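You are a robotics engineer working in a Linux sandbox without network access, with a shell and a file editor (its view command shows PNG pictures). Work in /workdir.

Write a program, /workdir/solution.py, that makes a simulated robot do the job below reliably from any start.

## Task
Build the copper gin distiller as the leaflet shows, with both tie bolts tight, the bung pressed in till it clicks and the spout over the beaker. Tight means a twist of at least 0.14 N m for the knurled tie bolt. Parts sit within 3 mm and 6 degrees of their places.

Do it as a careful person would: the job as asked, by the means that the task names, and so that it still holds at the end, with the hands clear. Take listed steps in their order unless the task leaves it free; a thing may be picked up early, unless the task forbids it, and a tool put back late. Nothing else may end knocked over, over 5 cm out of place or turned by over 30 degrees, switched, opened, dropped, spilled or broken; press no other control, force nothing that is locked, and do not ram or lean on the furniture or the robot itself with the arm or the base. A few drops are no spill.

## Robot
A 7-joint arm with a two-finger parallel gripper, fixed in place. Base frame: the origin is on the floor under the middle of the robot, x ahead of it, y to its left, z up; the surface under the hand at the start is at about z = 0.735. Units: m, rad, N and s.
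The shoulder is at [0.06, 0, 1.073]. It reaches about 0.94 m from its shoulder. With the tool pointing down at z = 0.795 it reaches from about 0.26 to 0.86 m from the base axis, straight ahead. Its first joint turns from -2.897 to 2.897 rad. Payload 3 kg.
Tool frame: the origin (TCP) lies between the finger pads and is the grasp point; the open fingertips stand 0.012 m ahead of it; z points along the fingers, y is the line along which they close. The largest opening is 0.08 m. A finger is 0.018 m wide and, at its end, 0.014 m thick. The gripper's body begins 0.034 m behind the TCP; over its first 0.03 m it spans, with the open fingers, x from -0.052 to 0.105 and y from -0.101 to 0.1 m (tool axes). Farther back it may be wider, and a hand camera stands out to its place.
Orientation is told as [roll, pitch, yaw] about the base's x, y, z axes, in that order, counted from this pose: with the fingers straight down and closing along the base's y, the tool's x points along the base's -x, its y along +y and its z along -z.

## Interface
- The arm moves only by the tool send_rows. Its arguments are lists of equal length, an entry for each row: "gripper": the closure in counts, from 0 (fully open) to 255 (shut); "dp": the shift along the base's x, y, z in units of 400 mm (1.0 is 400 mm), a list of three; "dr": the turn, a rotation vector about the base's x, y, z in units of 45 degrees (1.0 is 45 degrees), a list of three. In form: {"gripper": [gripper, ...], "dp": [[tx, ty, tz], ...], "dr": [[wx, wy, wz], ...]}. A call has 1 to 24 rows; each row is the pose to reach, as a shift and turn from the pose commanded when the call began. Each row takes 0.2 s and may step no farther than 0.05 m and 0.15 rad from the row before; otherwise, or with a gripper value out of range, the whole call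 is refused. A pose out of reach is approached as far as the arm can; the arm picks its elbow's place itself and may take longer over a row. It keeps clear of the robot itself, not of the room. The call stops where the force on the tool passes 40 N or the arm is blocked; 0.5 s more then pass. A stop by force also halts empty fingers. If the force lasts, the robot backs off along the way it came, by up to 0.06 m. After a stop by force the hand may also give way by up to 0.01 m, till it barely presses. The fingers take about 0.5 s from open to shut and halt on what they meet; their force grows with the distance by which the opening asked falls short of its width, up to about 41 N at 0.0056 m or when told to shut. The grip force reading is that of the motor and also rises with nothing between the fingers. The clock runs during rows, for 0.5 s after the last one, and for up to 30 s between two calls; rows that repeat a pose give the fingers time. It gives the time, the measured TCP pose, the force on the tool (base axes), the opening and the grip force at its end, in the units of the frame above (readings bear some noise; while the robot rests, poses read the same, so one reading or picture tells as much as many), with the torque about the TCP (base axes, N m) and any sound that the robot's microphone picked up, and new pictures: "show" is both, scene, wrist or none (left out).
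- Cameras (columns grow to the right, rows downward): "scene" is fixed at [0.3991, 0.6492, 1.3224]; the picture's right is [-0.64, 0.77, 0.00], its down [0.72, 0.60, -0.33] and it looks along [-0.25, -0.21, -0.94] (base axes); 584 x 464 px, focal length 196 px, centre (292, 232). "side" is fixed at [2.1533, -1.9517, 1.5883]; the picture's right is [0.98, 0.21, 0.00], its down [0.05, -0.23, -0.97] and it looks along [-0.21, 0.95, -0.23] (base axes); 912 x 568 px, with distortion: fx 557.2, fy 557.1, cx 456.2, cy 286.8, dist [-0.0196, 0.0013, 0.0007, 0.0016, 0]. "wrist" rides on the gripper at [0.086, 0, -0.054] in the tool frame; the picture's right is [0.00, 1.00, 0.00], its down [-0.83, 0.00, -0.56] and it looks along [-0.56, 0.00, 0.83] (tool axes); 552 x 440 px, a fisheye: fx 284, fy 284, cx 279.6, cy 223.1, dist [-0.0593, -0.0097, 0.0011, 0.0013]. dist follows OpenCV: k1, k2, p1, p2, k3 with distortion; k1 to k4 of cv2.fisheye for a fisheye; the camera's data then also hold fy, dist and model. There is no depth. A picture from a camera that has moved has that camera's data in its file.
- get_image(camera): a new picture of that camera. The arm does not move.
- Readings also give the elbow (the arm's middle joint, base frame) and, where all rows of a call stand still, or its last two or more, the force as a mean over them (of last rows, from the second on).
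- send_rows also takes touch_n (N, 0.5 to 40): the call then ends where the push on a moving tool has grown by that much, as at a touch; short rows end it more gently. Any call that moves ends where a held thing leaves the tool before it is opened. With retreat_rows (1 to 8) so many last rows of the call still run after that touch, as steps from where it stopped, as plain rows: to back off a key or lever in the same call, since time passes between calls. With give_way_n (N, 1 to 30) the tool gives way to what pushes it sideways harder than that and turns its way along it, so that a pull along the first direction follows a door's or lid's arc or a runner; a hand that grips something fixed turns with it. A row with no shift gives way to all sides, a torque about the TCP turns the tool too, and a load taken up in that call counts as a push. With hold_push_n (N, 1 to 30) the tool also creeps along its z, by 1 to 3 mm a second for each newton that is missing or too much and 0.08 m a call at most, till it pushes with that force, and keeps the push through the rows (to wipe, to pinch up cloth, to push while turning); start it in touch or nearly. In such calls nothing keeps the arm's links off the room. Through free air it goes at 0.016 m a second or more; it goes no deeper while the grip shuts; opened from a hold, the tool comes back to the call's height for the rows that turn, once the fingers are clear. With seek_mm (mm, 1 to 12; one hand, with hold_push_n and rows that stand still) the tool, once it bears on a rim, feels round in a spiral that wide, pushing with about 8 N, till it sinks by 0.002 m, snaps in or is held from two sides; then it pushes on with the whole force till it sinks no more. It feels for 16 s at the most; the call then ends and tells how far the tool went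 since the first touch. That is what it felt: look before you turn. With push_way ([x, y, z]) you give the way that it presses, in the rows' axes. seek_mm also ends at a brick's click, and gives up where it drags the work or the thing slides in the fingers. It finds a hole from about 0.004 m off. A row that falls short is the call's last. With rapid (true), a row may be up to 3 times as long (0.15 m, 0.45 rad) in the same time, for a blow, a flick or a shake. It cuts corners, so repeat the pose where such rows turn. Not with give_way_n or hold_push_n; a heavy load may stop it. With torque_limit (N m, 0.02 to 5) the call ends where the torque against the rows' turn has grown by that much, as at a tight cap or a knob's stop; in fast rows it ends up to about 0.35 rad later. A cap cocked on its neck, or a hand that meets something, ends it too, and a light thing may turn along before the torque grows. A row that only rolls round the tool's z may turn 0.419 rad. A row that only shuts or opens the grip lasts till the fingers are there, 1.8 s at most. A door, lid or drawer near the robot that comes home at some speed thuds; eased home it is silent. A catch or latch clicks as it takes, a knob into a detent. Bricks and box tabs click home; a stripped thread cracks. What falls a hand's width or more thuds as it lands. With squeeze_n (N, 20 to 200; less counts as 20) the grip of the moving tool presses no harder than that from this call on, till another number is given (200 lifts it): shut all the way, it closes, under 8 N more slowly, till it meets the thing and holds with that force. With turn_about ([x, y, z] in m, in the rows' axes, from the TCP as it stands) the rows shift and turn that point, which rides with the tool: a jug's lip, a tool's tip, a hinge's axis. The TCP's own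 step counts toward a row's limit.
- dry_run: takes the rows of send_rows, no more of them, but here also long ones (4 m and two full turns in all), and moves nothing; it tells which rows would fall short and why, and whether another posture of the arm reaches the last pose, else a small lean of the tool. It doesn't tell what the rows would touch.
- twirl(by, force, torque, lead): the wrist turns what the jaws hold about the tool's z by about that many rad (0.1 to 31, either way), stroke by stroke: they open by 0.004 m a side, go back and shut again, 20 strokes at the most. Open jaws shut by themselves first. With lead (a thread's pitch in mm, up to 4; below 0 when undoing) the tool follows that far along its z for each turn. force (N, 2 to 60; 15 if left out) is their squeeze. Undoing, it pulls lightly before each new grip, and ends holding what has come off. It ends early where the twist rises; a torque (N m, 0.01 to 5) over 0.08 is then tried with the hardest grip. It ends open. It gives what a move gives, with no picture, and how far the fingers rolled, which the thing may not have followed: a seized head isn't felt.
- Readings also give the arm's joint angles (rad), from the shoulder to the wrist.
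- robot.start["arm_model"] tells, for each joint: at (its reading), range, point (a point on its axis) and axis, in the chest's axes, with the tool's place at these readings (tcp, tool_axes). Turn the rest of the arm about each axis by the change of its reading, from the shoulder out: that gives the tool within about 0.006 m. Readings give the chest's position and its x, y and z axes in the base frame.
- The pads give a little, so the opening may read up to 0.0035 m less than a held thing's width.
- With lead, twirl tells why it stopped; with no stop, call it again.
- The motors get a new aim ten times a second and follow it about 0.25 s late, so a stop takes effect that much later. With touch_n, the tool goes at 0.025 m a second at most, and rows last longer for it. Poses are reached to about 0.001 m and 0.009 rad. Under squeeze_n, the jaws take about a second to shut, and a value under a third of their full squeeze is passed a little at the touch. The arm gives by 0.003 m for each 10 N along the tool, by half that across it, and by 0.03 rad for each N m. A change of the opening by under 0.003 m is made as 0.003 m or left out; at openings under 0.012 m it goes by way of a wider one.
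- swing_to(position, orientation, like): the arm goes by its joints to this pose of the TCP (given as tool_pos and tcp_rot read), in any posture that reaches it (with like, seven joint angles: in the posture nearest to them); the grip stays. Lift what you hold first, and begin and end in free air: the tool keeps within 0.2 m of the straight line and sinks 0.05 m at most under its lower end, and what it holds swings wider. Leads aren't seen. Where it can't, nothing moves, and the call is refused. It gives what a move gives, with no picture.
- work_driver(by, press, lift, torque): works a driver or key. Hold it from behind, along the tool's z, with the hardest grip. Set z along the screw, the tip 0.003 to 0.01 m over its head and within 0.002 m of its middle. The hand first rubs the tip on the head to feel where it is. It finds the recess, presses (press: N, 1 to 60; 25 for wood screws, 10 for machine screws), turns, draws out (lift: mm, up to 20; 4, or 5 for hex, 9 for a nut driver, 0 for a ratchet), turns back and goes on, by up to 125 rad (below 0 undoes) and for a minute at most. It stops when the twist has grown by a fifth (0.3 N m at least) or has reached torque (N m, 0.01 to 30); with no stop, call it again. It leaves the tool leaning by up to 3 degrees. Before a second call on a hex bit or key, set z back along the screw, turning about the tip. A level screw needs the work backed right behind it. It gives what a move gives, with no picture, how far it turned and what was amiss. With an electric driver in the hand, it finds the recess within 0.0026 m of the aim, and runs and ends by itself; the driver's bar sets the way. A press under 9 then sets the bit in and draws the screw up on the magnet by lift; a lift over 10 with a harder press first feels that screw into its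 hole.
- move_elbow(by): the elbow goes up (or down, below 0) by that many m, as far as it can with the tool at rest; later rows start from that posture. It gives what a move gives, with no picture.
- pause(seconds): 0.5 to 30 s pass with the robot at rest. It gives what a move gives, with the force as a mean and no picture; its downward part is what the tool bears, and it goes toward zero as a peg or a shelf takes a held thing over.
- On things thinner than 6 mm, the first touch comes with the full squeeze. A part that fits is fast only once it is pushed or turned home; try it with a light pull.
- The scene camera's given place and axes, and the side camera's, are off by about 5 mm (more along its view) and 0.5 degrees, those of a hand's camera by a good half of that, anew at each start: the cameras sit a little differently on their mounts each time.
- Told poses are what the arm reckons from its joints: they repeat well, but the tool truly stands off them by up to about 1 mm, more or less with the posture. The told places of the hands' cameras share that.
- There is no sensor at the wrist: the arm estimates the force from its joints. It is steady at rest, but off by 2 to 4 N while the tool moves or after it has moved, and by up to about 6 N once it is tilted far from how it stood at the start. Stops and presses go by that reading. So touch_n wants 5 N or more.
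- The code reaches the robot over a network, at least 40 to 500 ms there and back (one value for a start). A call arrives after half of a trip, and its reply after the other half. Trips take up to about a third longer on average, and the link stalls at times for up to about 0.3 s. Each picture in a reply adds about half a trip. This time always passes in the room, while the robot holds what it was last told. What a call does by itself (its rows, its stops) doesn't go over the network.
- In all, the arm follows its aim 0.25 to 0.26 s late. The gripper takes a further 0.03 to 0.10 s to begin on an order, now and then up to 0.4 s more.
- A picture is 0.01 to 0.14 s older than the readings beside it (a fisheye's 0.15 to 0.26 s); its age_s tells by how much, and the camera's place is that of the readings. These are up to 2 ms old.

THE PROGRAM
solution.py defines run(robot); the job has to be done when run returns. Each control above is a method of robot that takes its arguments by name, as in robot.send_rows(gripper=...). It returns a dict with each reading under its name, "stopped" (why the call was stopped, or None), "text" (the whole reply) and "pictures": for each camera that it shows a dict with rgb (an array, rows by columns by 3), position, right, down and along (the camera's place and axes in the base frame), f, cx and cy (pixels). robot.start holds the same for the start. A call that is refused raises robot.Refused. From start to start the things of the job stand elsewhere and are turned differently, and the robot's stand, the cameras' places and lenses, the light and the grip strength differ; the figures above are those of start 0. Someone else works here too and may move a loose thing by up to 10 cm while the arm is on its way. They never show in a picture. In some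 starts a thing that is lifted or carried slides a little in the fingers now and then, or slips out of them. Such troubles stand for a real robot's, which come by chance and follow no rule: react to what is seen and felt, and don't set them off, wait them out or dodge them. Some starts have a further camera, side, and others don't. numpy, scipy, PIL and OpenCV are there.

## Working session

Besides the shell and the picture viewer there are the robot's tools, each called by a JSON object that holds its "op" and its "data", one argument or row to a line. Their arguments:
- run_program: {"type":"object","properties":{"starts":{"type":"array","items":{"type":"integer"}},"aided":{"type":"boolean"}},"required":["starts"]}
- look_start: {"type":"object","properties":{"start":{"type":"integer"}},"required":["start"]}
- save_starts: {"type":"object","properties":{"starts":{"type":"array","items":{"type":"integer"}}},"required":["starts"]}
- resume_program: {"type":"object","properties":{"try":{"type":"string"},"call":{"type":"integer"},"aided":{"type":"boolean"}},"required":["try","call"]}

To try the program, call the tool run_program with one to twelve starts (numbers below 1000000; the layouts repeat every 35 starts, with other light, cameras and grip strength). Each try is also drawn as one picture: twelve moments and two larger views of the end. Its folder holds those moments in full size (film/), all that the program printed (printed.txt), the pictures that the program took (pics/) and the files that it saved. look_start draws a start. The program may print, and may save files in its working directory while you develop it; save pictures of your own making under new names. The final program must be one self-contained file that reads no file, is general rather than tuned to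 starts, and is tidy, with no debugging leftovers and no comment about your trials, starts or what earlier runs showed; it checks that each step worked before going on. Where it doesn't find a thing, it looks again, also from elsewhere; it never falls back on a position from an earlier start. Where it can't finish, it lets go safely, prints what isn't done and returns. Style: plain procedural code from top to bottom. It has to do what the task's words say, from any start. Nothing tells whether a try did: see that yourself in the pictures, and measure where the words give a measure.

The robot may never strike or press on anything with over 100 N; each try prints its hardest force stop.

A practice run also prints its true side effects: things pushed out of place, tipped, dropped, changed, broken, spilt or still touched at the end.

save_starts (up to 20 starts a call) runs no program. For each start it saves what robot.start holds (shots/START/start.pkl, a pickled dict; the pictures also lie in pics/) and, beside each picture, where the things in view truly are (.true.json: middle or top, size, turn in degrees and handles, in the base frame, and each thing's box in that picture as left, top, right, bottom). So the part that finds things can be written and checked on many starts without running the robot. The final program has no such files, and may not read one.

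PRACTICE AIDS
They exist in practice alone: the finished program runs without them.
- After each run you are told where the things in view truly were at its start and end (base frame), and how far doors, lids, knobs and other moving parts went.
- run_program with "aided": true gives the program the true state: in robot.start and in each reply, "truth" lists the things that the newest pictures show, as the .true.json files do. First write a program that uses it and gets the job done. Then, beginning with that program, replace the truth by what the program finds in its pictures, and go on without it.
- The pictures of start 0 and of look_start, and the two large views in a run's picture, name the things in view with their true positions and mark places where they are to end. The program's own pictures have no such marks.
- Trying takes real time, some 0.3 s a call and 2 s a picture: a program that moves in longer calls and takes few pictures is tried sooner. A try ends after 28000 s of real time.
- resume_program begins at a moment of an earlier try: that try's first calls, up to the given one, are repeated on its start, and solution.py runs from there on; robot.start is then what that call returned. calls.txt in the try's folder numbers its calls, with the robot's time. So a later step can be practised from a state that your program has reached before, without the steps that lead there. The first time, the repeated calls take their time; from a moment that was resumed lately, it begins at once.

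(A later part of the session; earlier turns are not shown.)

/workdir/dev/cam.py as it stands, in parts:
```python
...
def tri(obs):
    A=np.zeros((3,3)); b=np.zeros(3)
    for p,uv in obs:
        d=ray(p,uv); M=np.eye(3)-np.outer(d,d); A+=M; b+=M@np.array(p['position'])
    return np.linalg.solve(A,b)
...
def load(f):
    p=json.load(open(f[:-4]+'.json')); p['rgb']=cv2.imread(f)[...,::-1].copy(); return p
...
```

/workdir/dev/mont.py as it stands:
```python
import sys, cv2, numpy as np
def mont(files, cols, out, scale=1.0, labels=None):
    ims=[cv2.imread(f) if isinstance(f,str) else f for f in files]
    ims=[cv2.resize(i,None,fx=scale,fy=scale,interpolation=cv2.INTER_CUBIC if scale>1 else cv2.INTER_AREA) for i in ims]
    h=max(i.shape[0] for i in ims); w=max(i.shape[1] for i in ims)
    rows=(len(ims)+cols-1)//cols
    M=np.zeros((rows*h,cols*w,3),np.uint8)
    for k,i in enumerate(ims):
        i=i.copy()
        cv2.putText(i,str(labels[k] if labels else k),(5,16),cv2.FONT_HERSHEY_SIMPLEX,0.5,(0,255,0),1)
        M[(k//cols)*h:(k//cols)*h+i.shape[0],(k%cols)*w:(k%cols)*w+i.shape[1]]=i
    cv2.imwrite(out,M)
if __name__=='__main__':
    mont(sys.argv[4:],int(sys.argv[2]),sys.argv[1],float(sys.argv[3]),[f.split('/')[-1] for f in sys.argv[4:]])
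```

View /workdir/dev/m1.png

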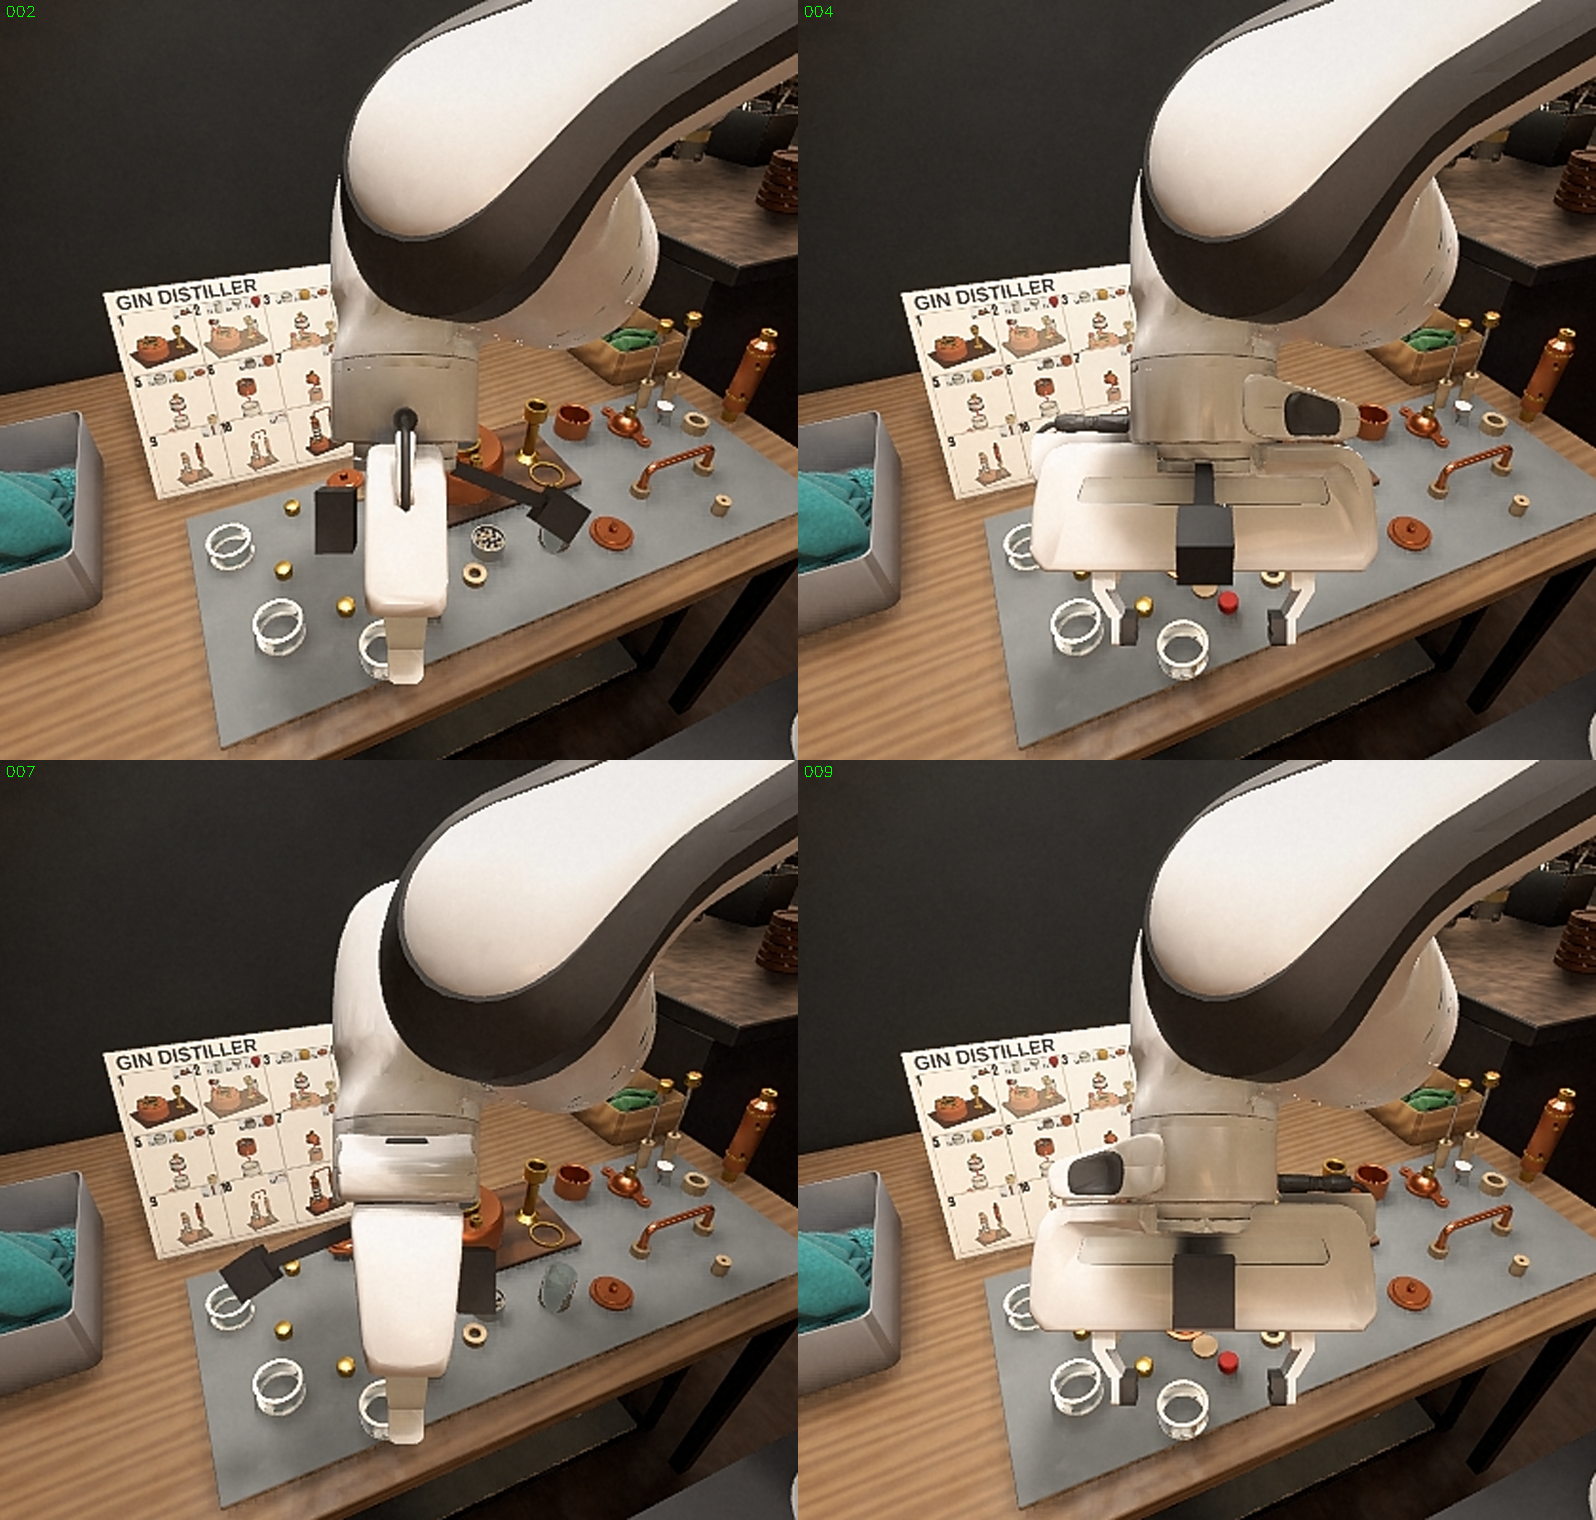

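View /workdir/dev/m2.png

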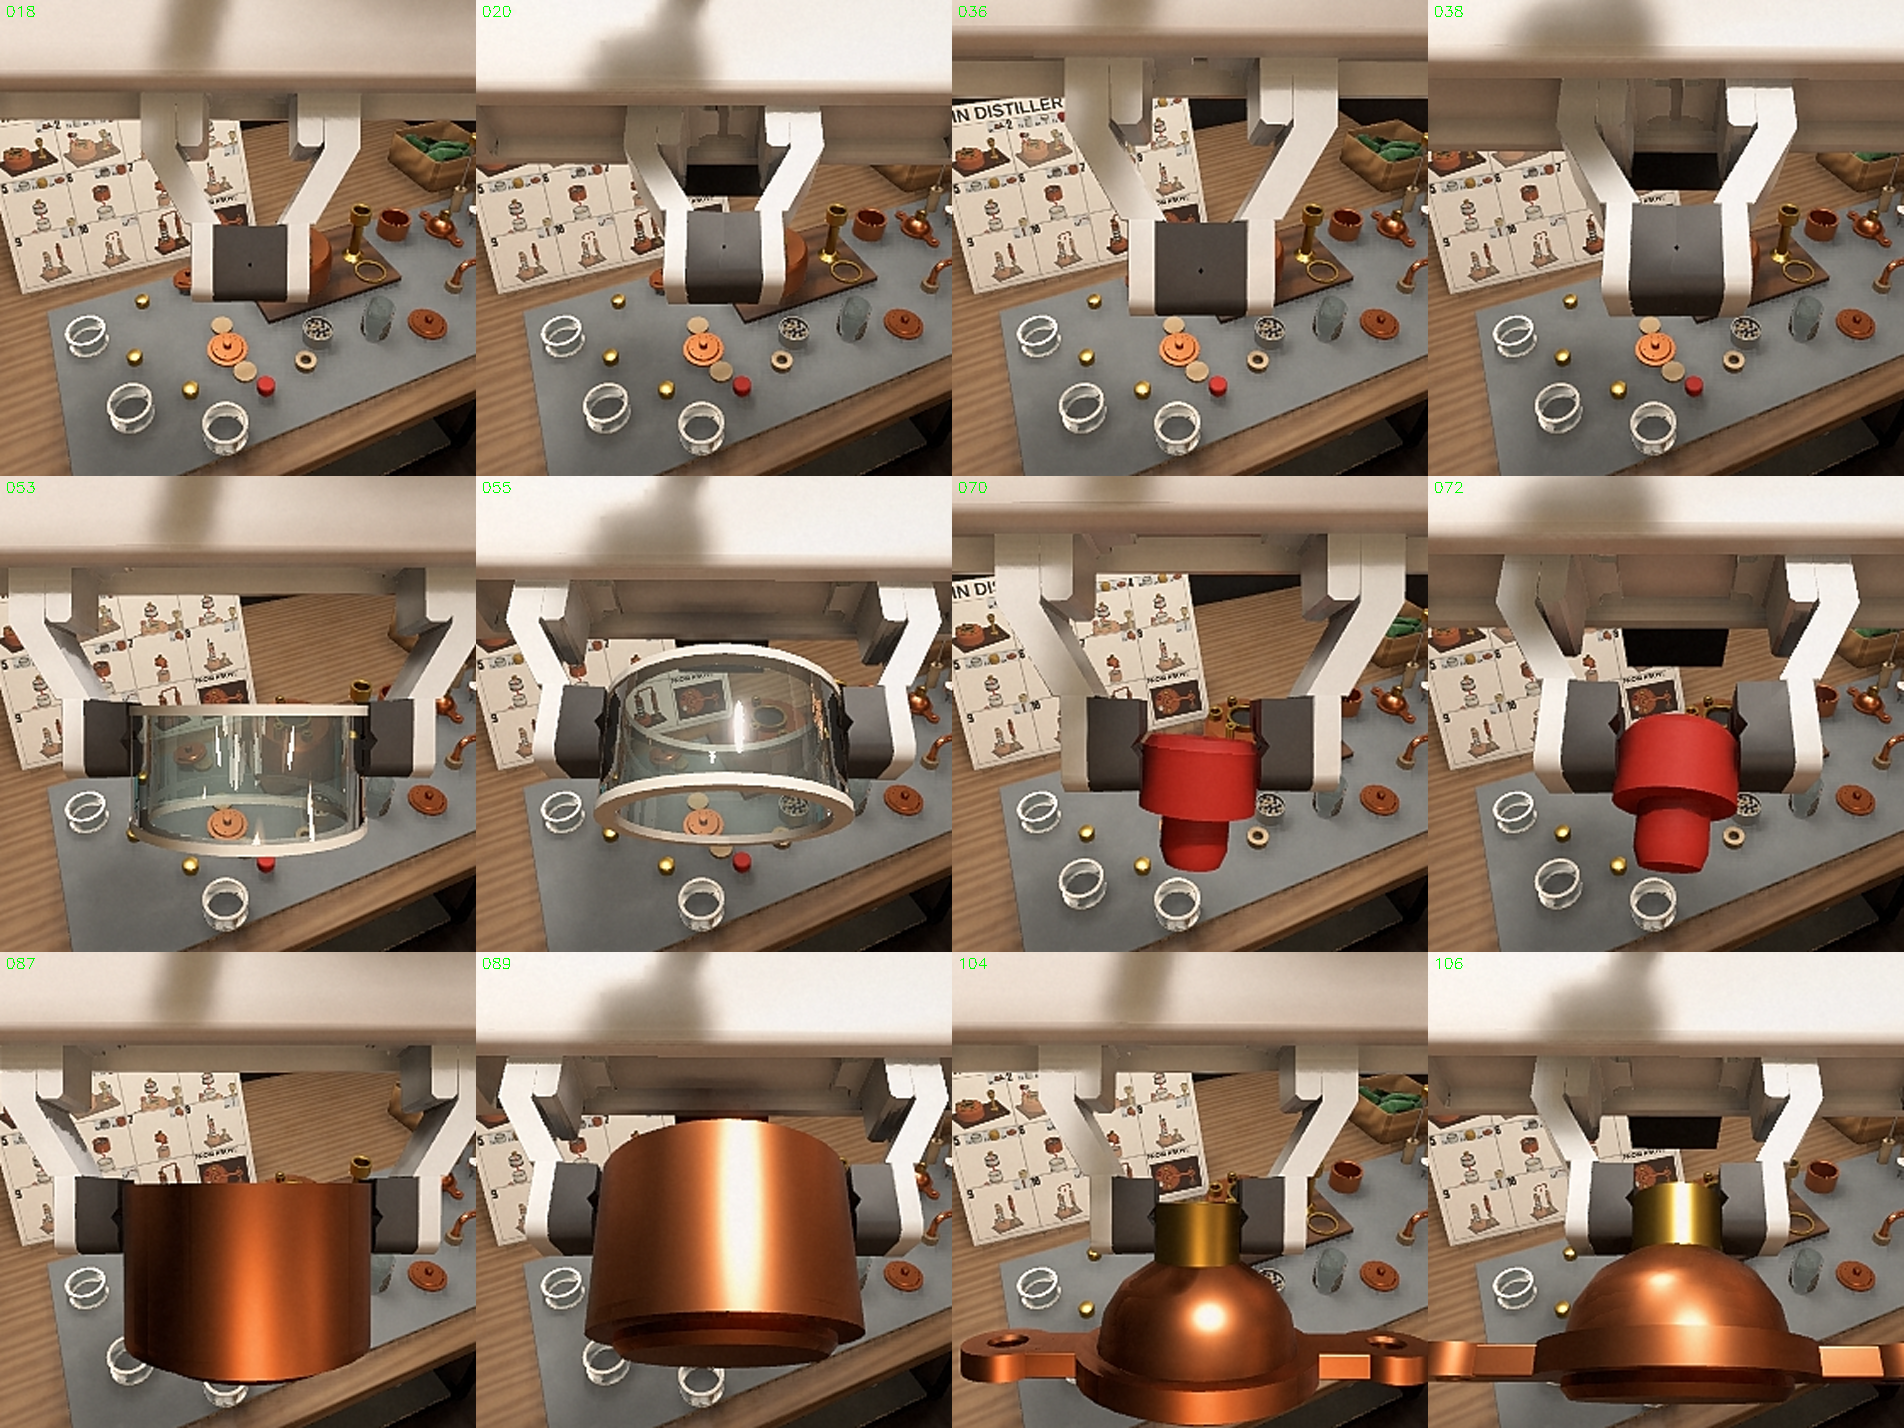

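View /workdir/dev/m3.png

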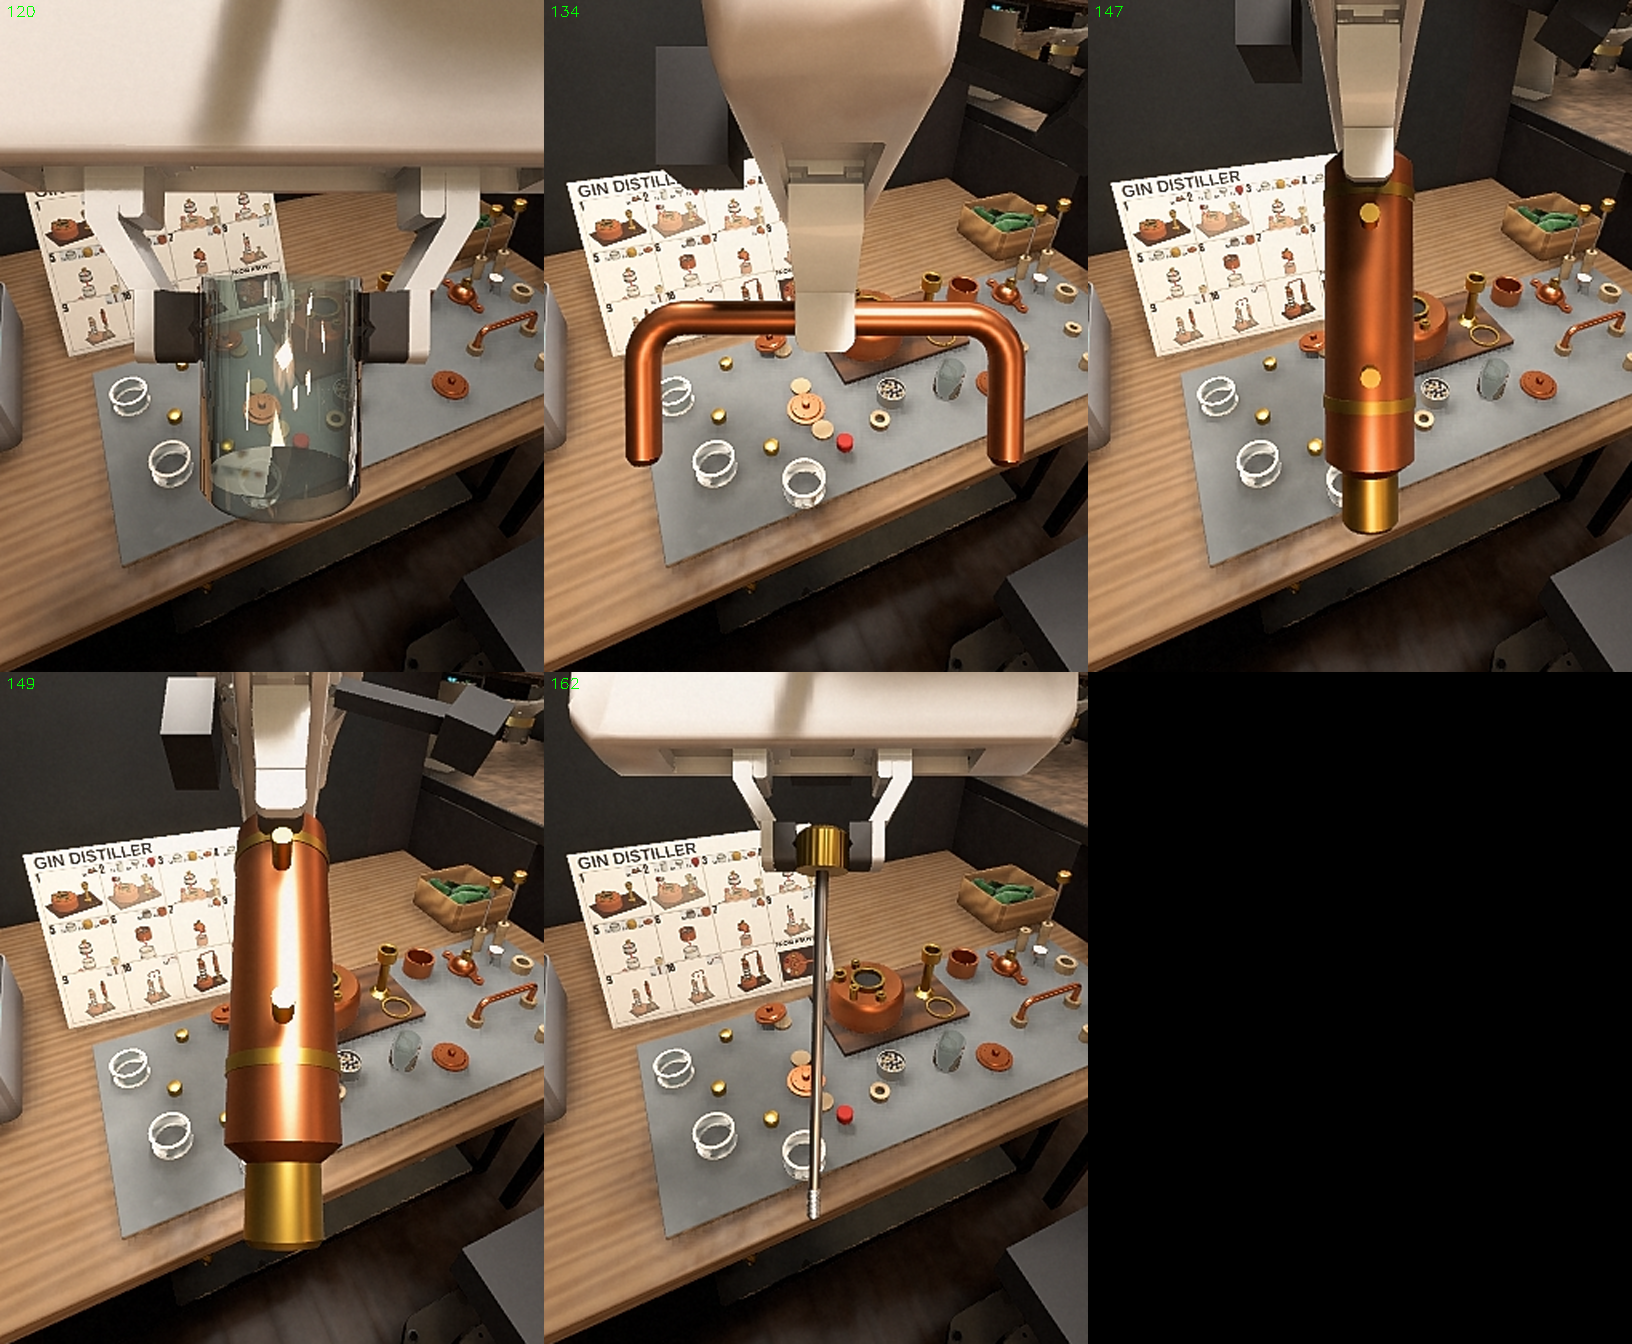

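```bash
cd /workdir/dev; ls -l --time-style=full-iso ../runs/006_start12/ ../runs/005_start4 | cut -c30-; ls -l --time-style=full-iso ../runs/006_start12/pics | sed -n '2p;10p;$p' | cut -c30-; grep -n -A16 "^plate stopped" ../runs/006_start12/printed.txt | cut -c1-330 | head -24;  python3 - <<'E'
import glob,cv2
from mont import mont
fs=sorted(glob.glob('../runs/006_start12/pics/*_wrist.png'))[1:]
L=[f.split('/')[-1][:3] for f in fs]; print(L)
k=[1,4,7,10,13,16,19,22,25,26,28,29]
mont([cv2.imread(fs[i])[120:440,100:460] for i in k],4,'m1.png',1.25,[L[i] for i in k])
E
```

```text
504 1970-01-01 00:00:00.000000000 +0000 calls.txt
096 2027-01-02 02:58:42.904712507 +0000 film
632 1970-01-01 00:00:00.000000000 +0000 film.png
096 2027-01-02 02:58:24.245471160 +0000 pics
296 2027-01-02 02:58:31.478470078 +0000 printed.txt
281 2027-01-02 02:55:38.619803959 +0000 solution.py



923 1970-01-01 00:00:00.000000000 +0000 calls.txt
096 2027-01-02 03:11:47.948750037 +0000 film
711 1970-01-01 00:00:00.000000000 +0000 film.png
096 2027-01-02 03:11:12.683889510 +0000 pics
702 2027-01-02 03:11:28.445071016 +0000 printed.txt
481 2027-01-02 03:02:17.915161534 +0000 solution.py
98 1970-01-01 00:00:00.000000000 +0000 000_scene.json
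98 1970-01-01 00:00:00.000000000 +0000 004_scene.json
21 1970-01-01 00:00:00.000000000 +0000 162_wrist.png
10:plate stopped in row 2: the force on the tool changed by as much as was asked; the commanded pose now lies on the row's line, as far along as the tool got [0.3971, 0.0439, 0.7647]
11-t: 30.2
12-tool_pos: [0.397, 0.0434, 0.7649]
13-tcp_rot: [0.005, -0.004, 0.004]
14-ft_force: [0.2, 1.3, 0.3]
15-mean force: [-2.0, 0.08, 4.19]
16-torque: [-0.02, 0.14, -0.21]
17-finger_gap: 0.0795
18-finger_force: 0.0
19-joint angles: [0.103, 0.276, 0.019, 2.857, -0.005, 0.003, 0.126]
20-elbow: [0.2239, 0.0189, 1.355]
21-joints allow a turn about the tool's z of: [2.793, -4.712]
22-chest position: [0.0002, -0.0001, 1.073]
23-chest axes: [[1.0, 0.0, 0.0], [0.0, 1.0, 0.0], [0.0, 0.0, 1.0]]
24-stops so far: 1, the hardest at 40 N
25-stopped in row 1: the force on the tool passed its limit at 40 N (the readings are from after the stop); the commanded pose is now the measured one
26-swing 35.1 [0.1382 0.4627 1.2476] [0.138, 0.4625, 1.2475] [ 1.14 -0.33 -0.01  2.07  0.69  1.46  1.44] [ 1.12 -0.33  0.01  2.06  0.69  1.46  1.44]
['011', '014', '018', '029', '032', '036', '046', '049', '053', '064', '066', '070', '080', '083', '087', '097', '100', '104', '114', '116', '120', '128', '130', '134', '142', '144', '147', '156', '159', '162']
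```

View /workdir/dev/m1.png

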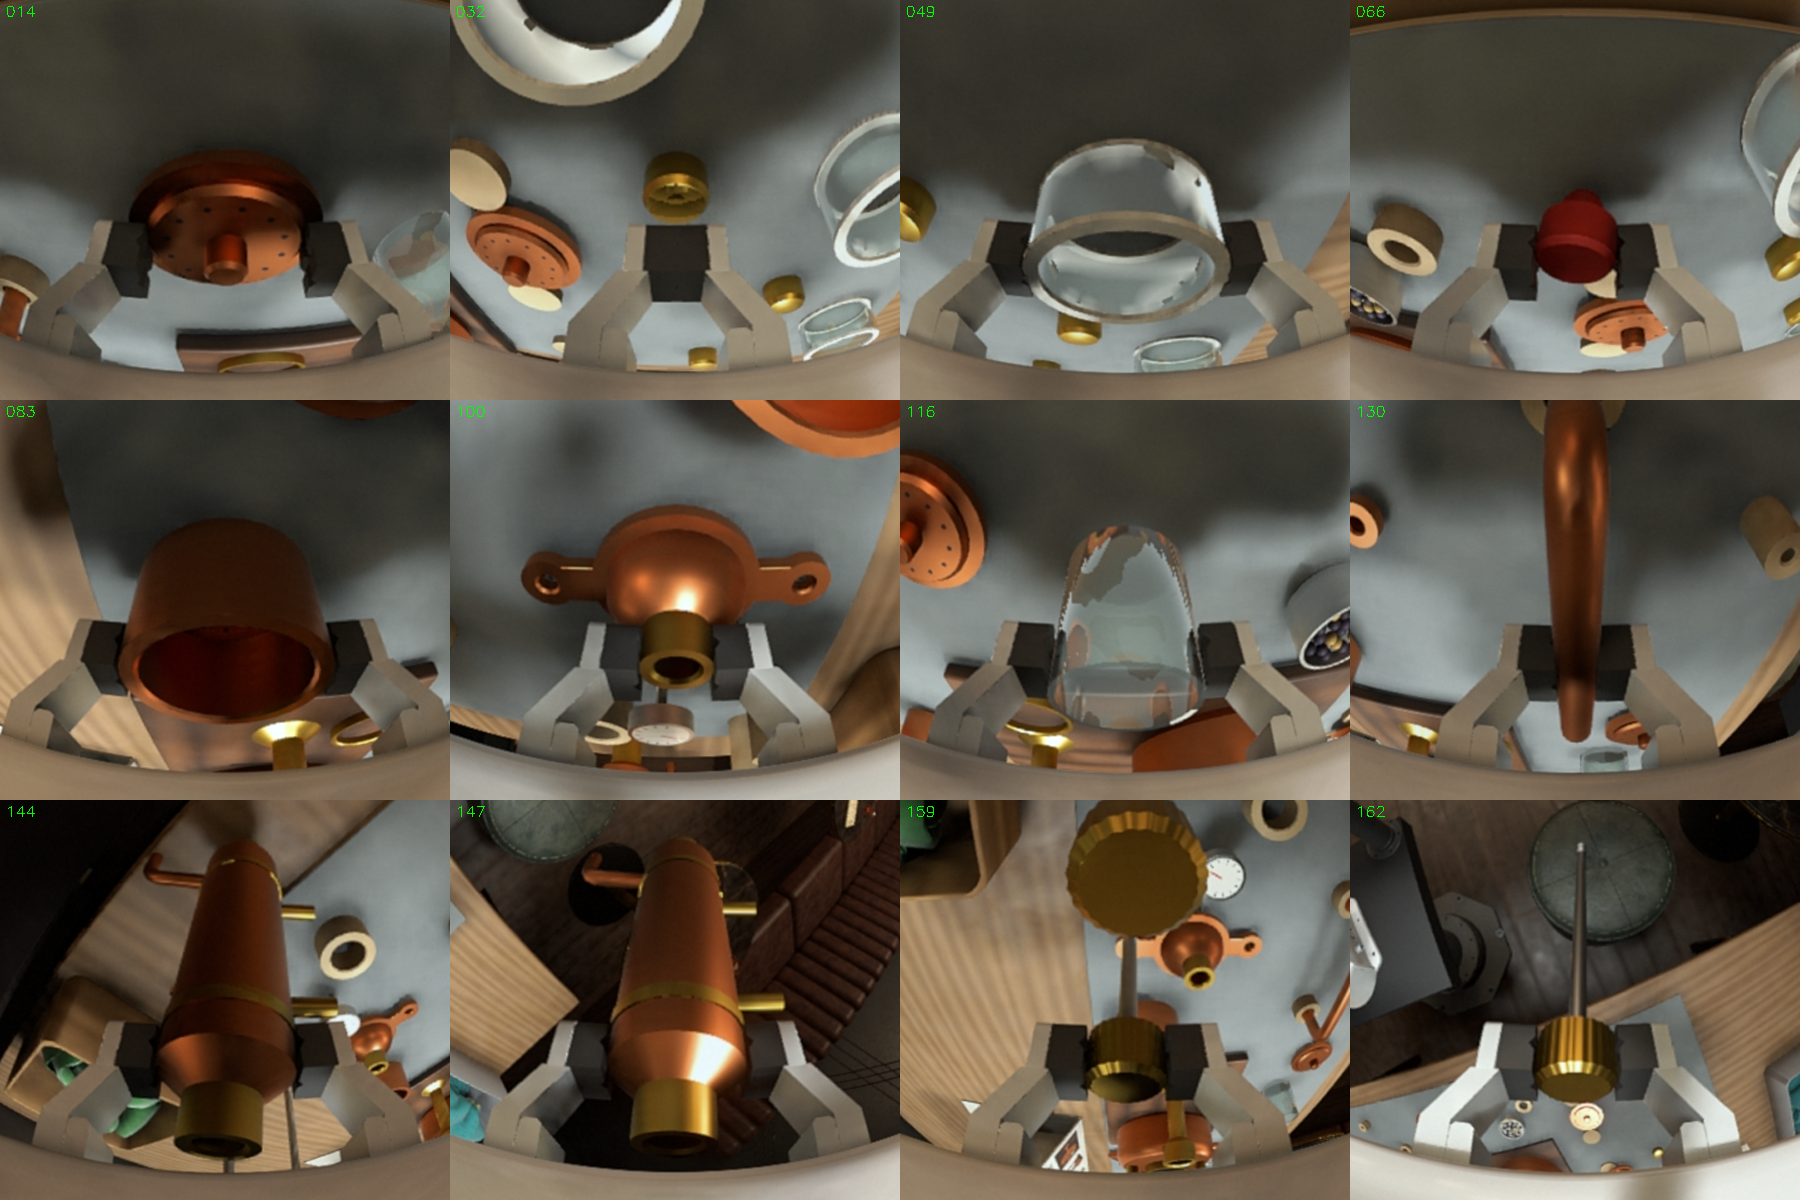

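```bash
cd /workdir/dev
python3 - <<'E'
from cam import *
L=lambda n:load(f'../runs/005_start4/pics/{n}_wrist.png')
f=lambda x,y,c,r:((x-646*c)/1.9+110,(y-608*r)/1.9+60)
a,b,c,d,e,g=[L(n) for n in('003','007','011','015','019','022')]
print('neck',tri([(a,f(318,312,0,0)),(b,f(964,316,1,0)),(c,f(1614,316,2,0)),(d,f(311,924,0,1))]))
print('nut-',tri([(a,f(316,179,0,0)),(b,f(964,175,1,0)),(c,f(1757,288,2,0)),(d,f(166,921,0,1))]))
print('nut+',tri([(a,f(317,421,0,0)),(b,f(964,457,1,0)),(c,f(1484,351,2,0)),(d,f(450,939,0,1))]))
print('well',tri([(a,f(461,263,0,0)),(b,f(1098,229,1,0)),(c,f(1721,418,2,0)),(d,f(210,869,0,1))]))
print('port',tri([(a,f(432,384,0,0)),(b,f(1086,400,1,0)),(c,f(1572,427,2,0)),(d,f(422,853,0,1))]))
print('post',tri([(e,f(963,978,1,1)),(g,f(1609,940,2,1)),(d,f(298,1110,0,1))]))
print('ring',tri([(e,f(965,738,1,1)),(g,f(1610,811,2,1)),(a,f(40,127,0,0)),(b,f(715,203,1,0))]))
print('corners',tri([(e,f(858,681,1,1)),(g,f(1518,761,2,1))]),tri([(e,f(882,968,1,1)),(g,f(1518,1078,2,1))]),tri([(a,f(507,50,0,0)),(b,f(1127,144,1,0)),(d,f(108,616,0,1))]),tri([(b,f(1122,467,1,0)),(d,f(544,648,0,1))]))
E
```

```text
neck [0.47426692 0.18940911 0.83229991]
nut- [0.42925957 0.18970553 0.83405341]
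nut+ [0.51879644 0.18903184 0.83607362]
well [0.44807492 0.22859161 0.84712471]
port [0.50059808 0.22789003 0.83748948]
post [0.47515378 0.06389197 0.85325887]
ring [0.42445986 0.06387832 0.75822479]
corners [0.39722533 0.01773236 0.75331952] [0.554939   0.0167583  0.75593343] [0.39671174 0.26534635 0.75896222] [0.552407   0.26434909 0.7584016 ]
```

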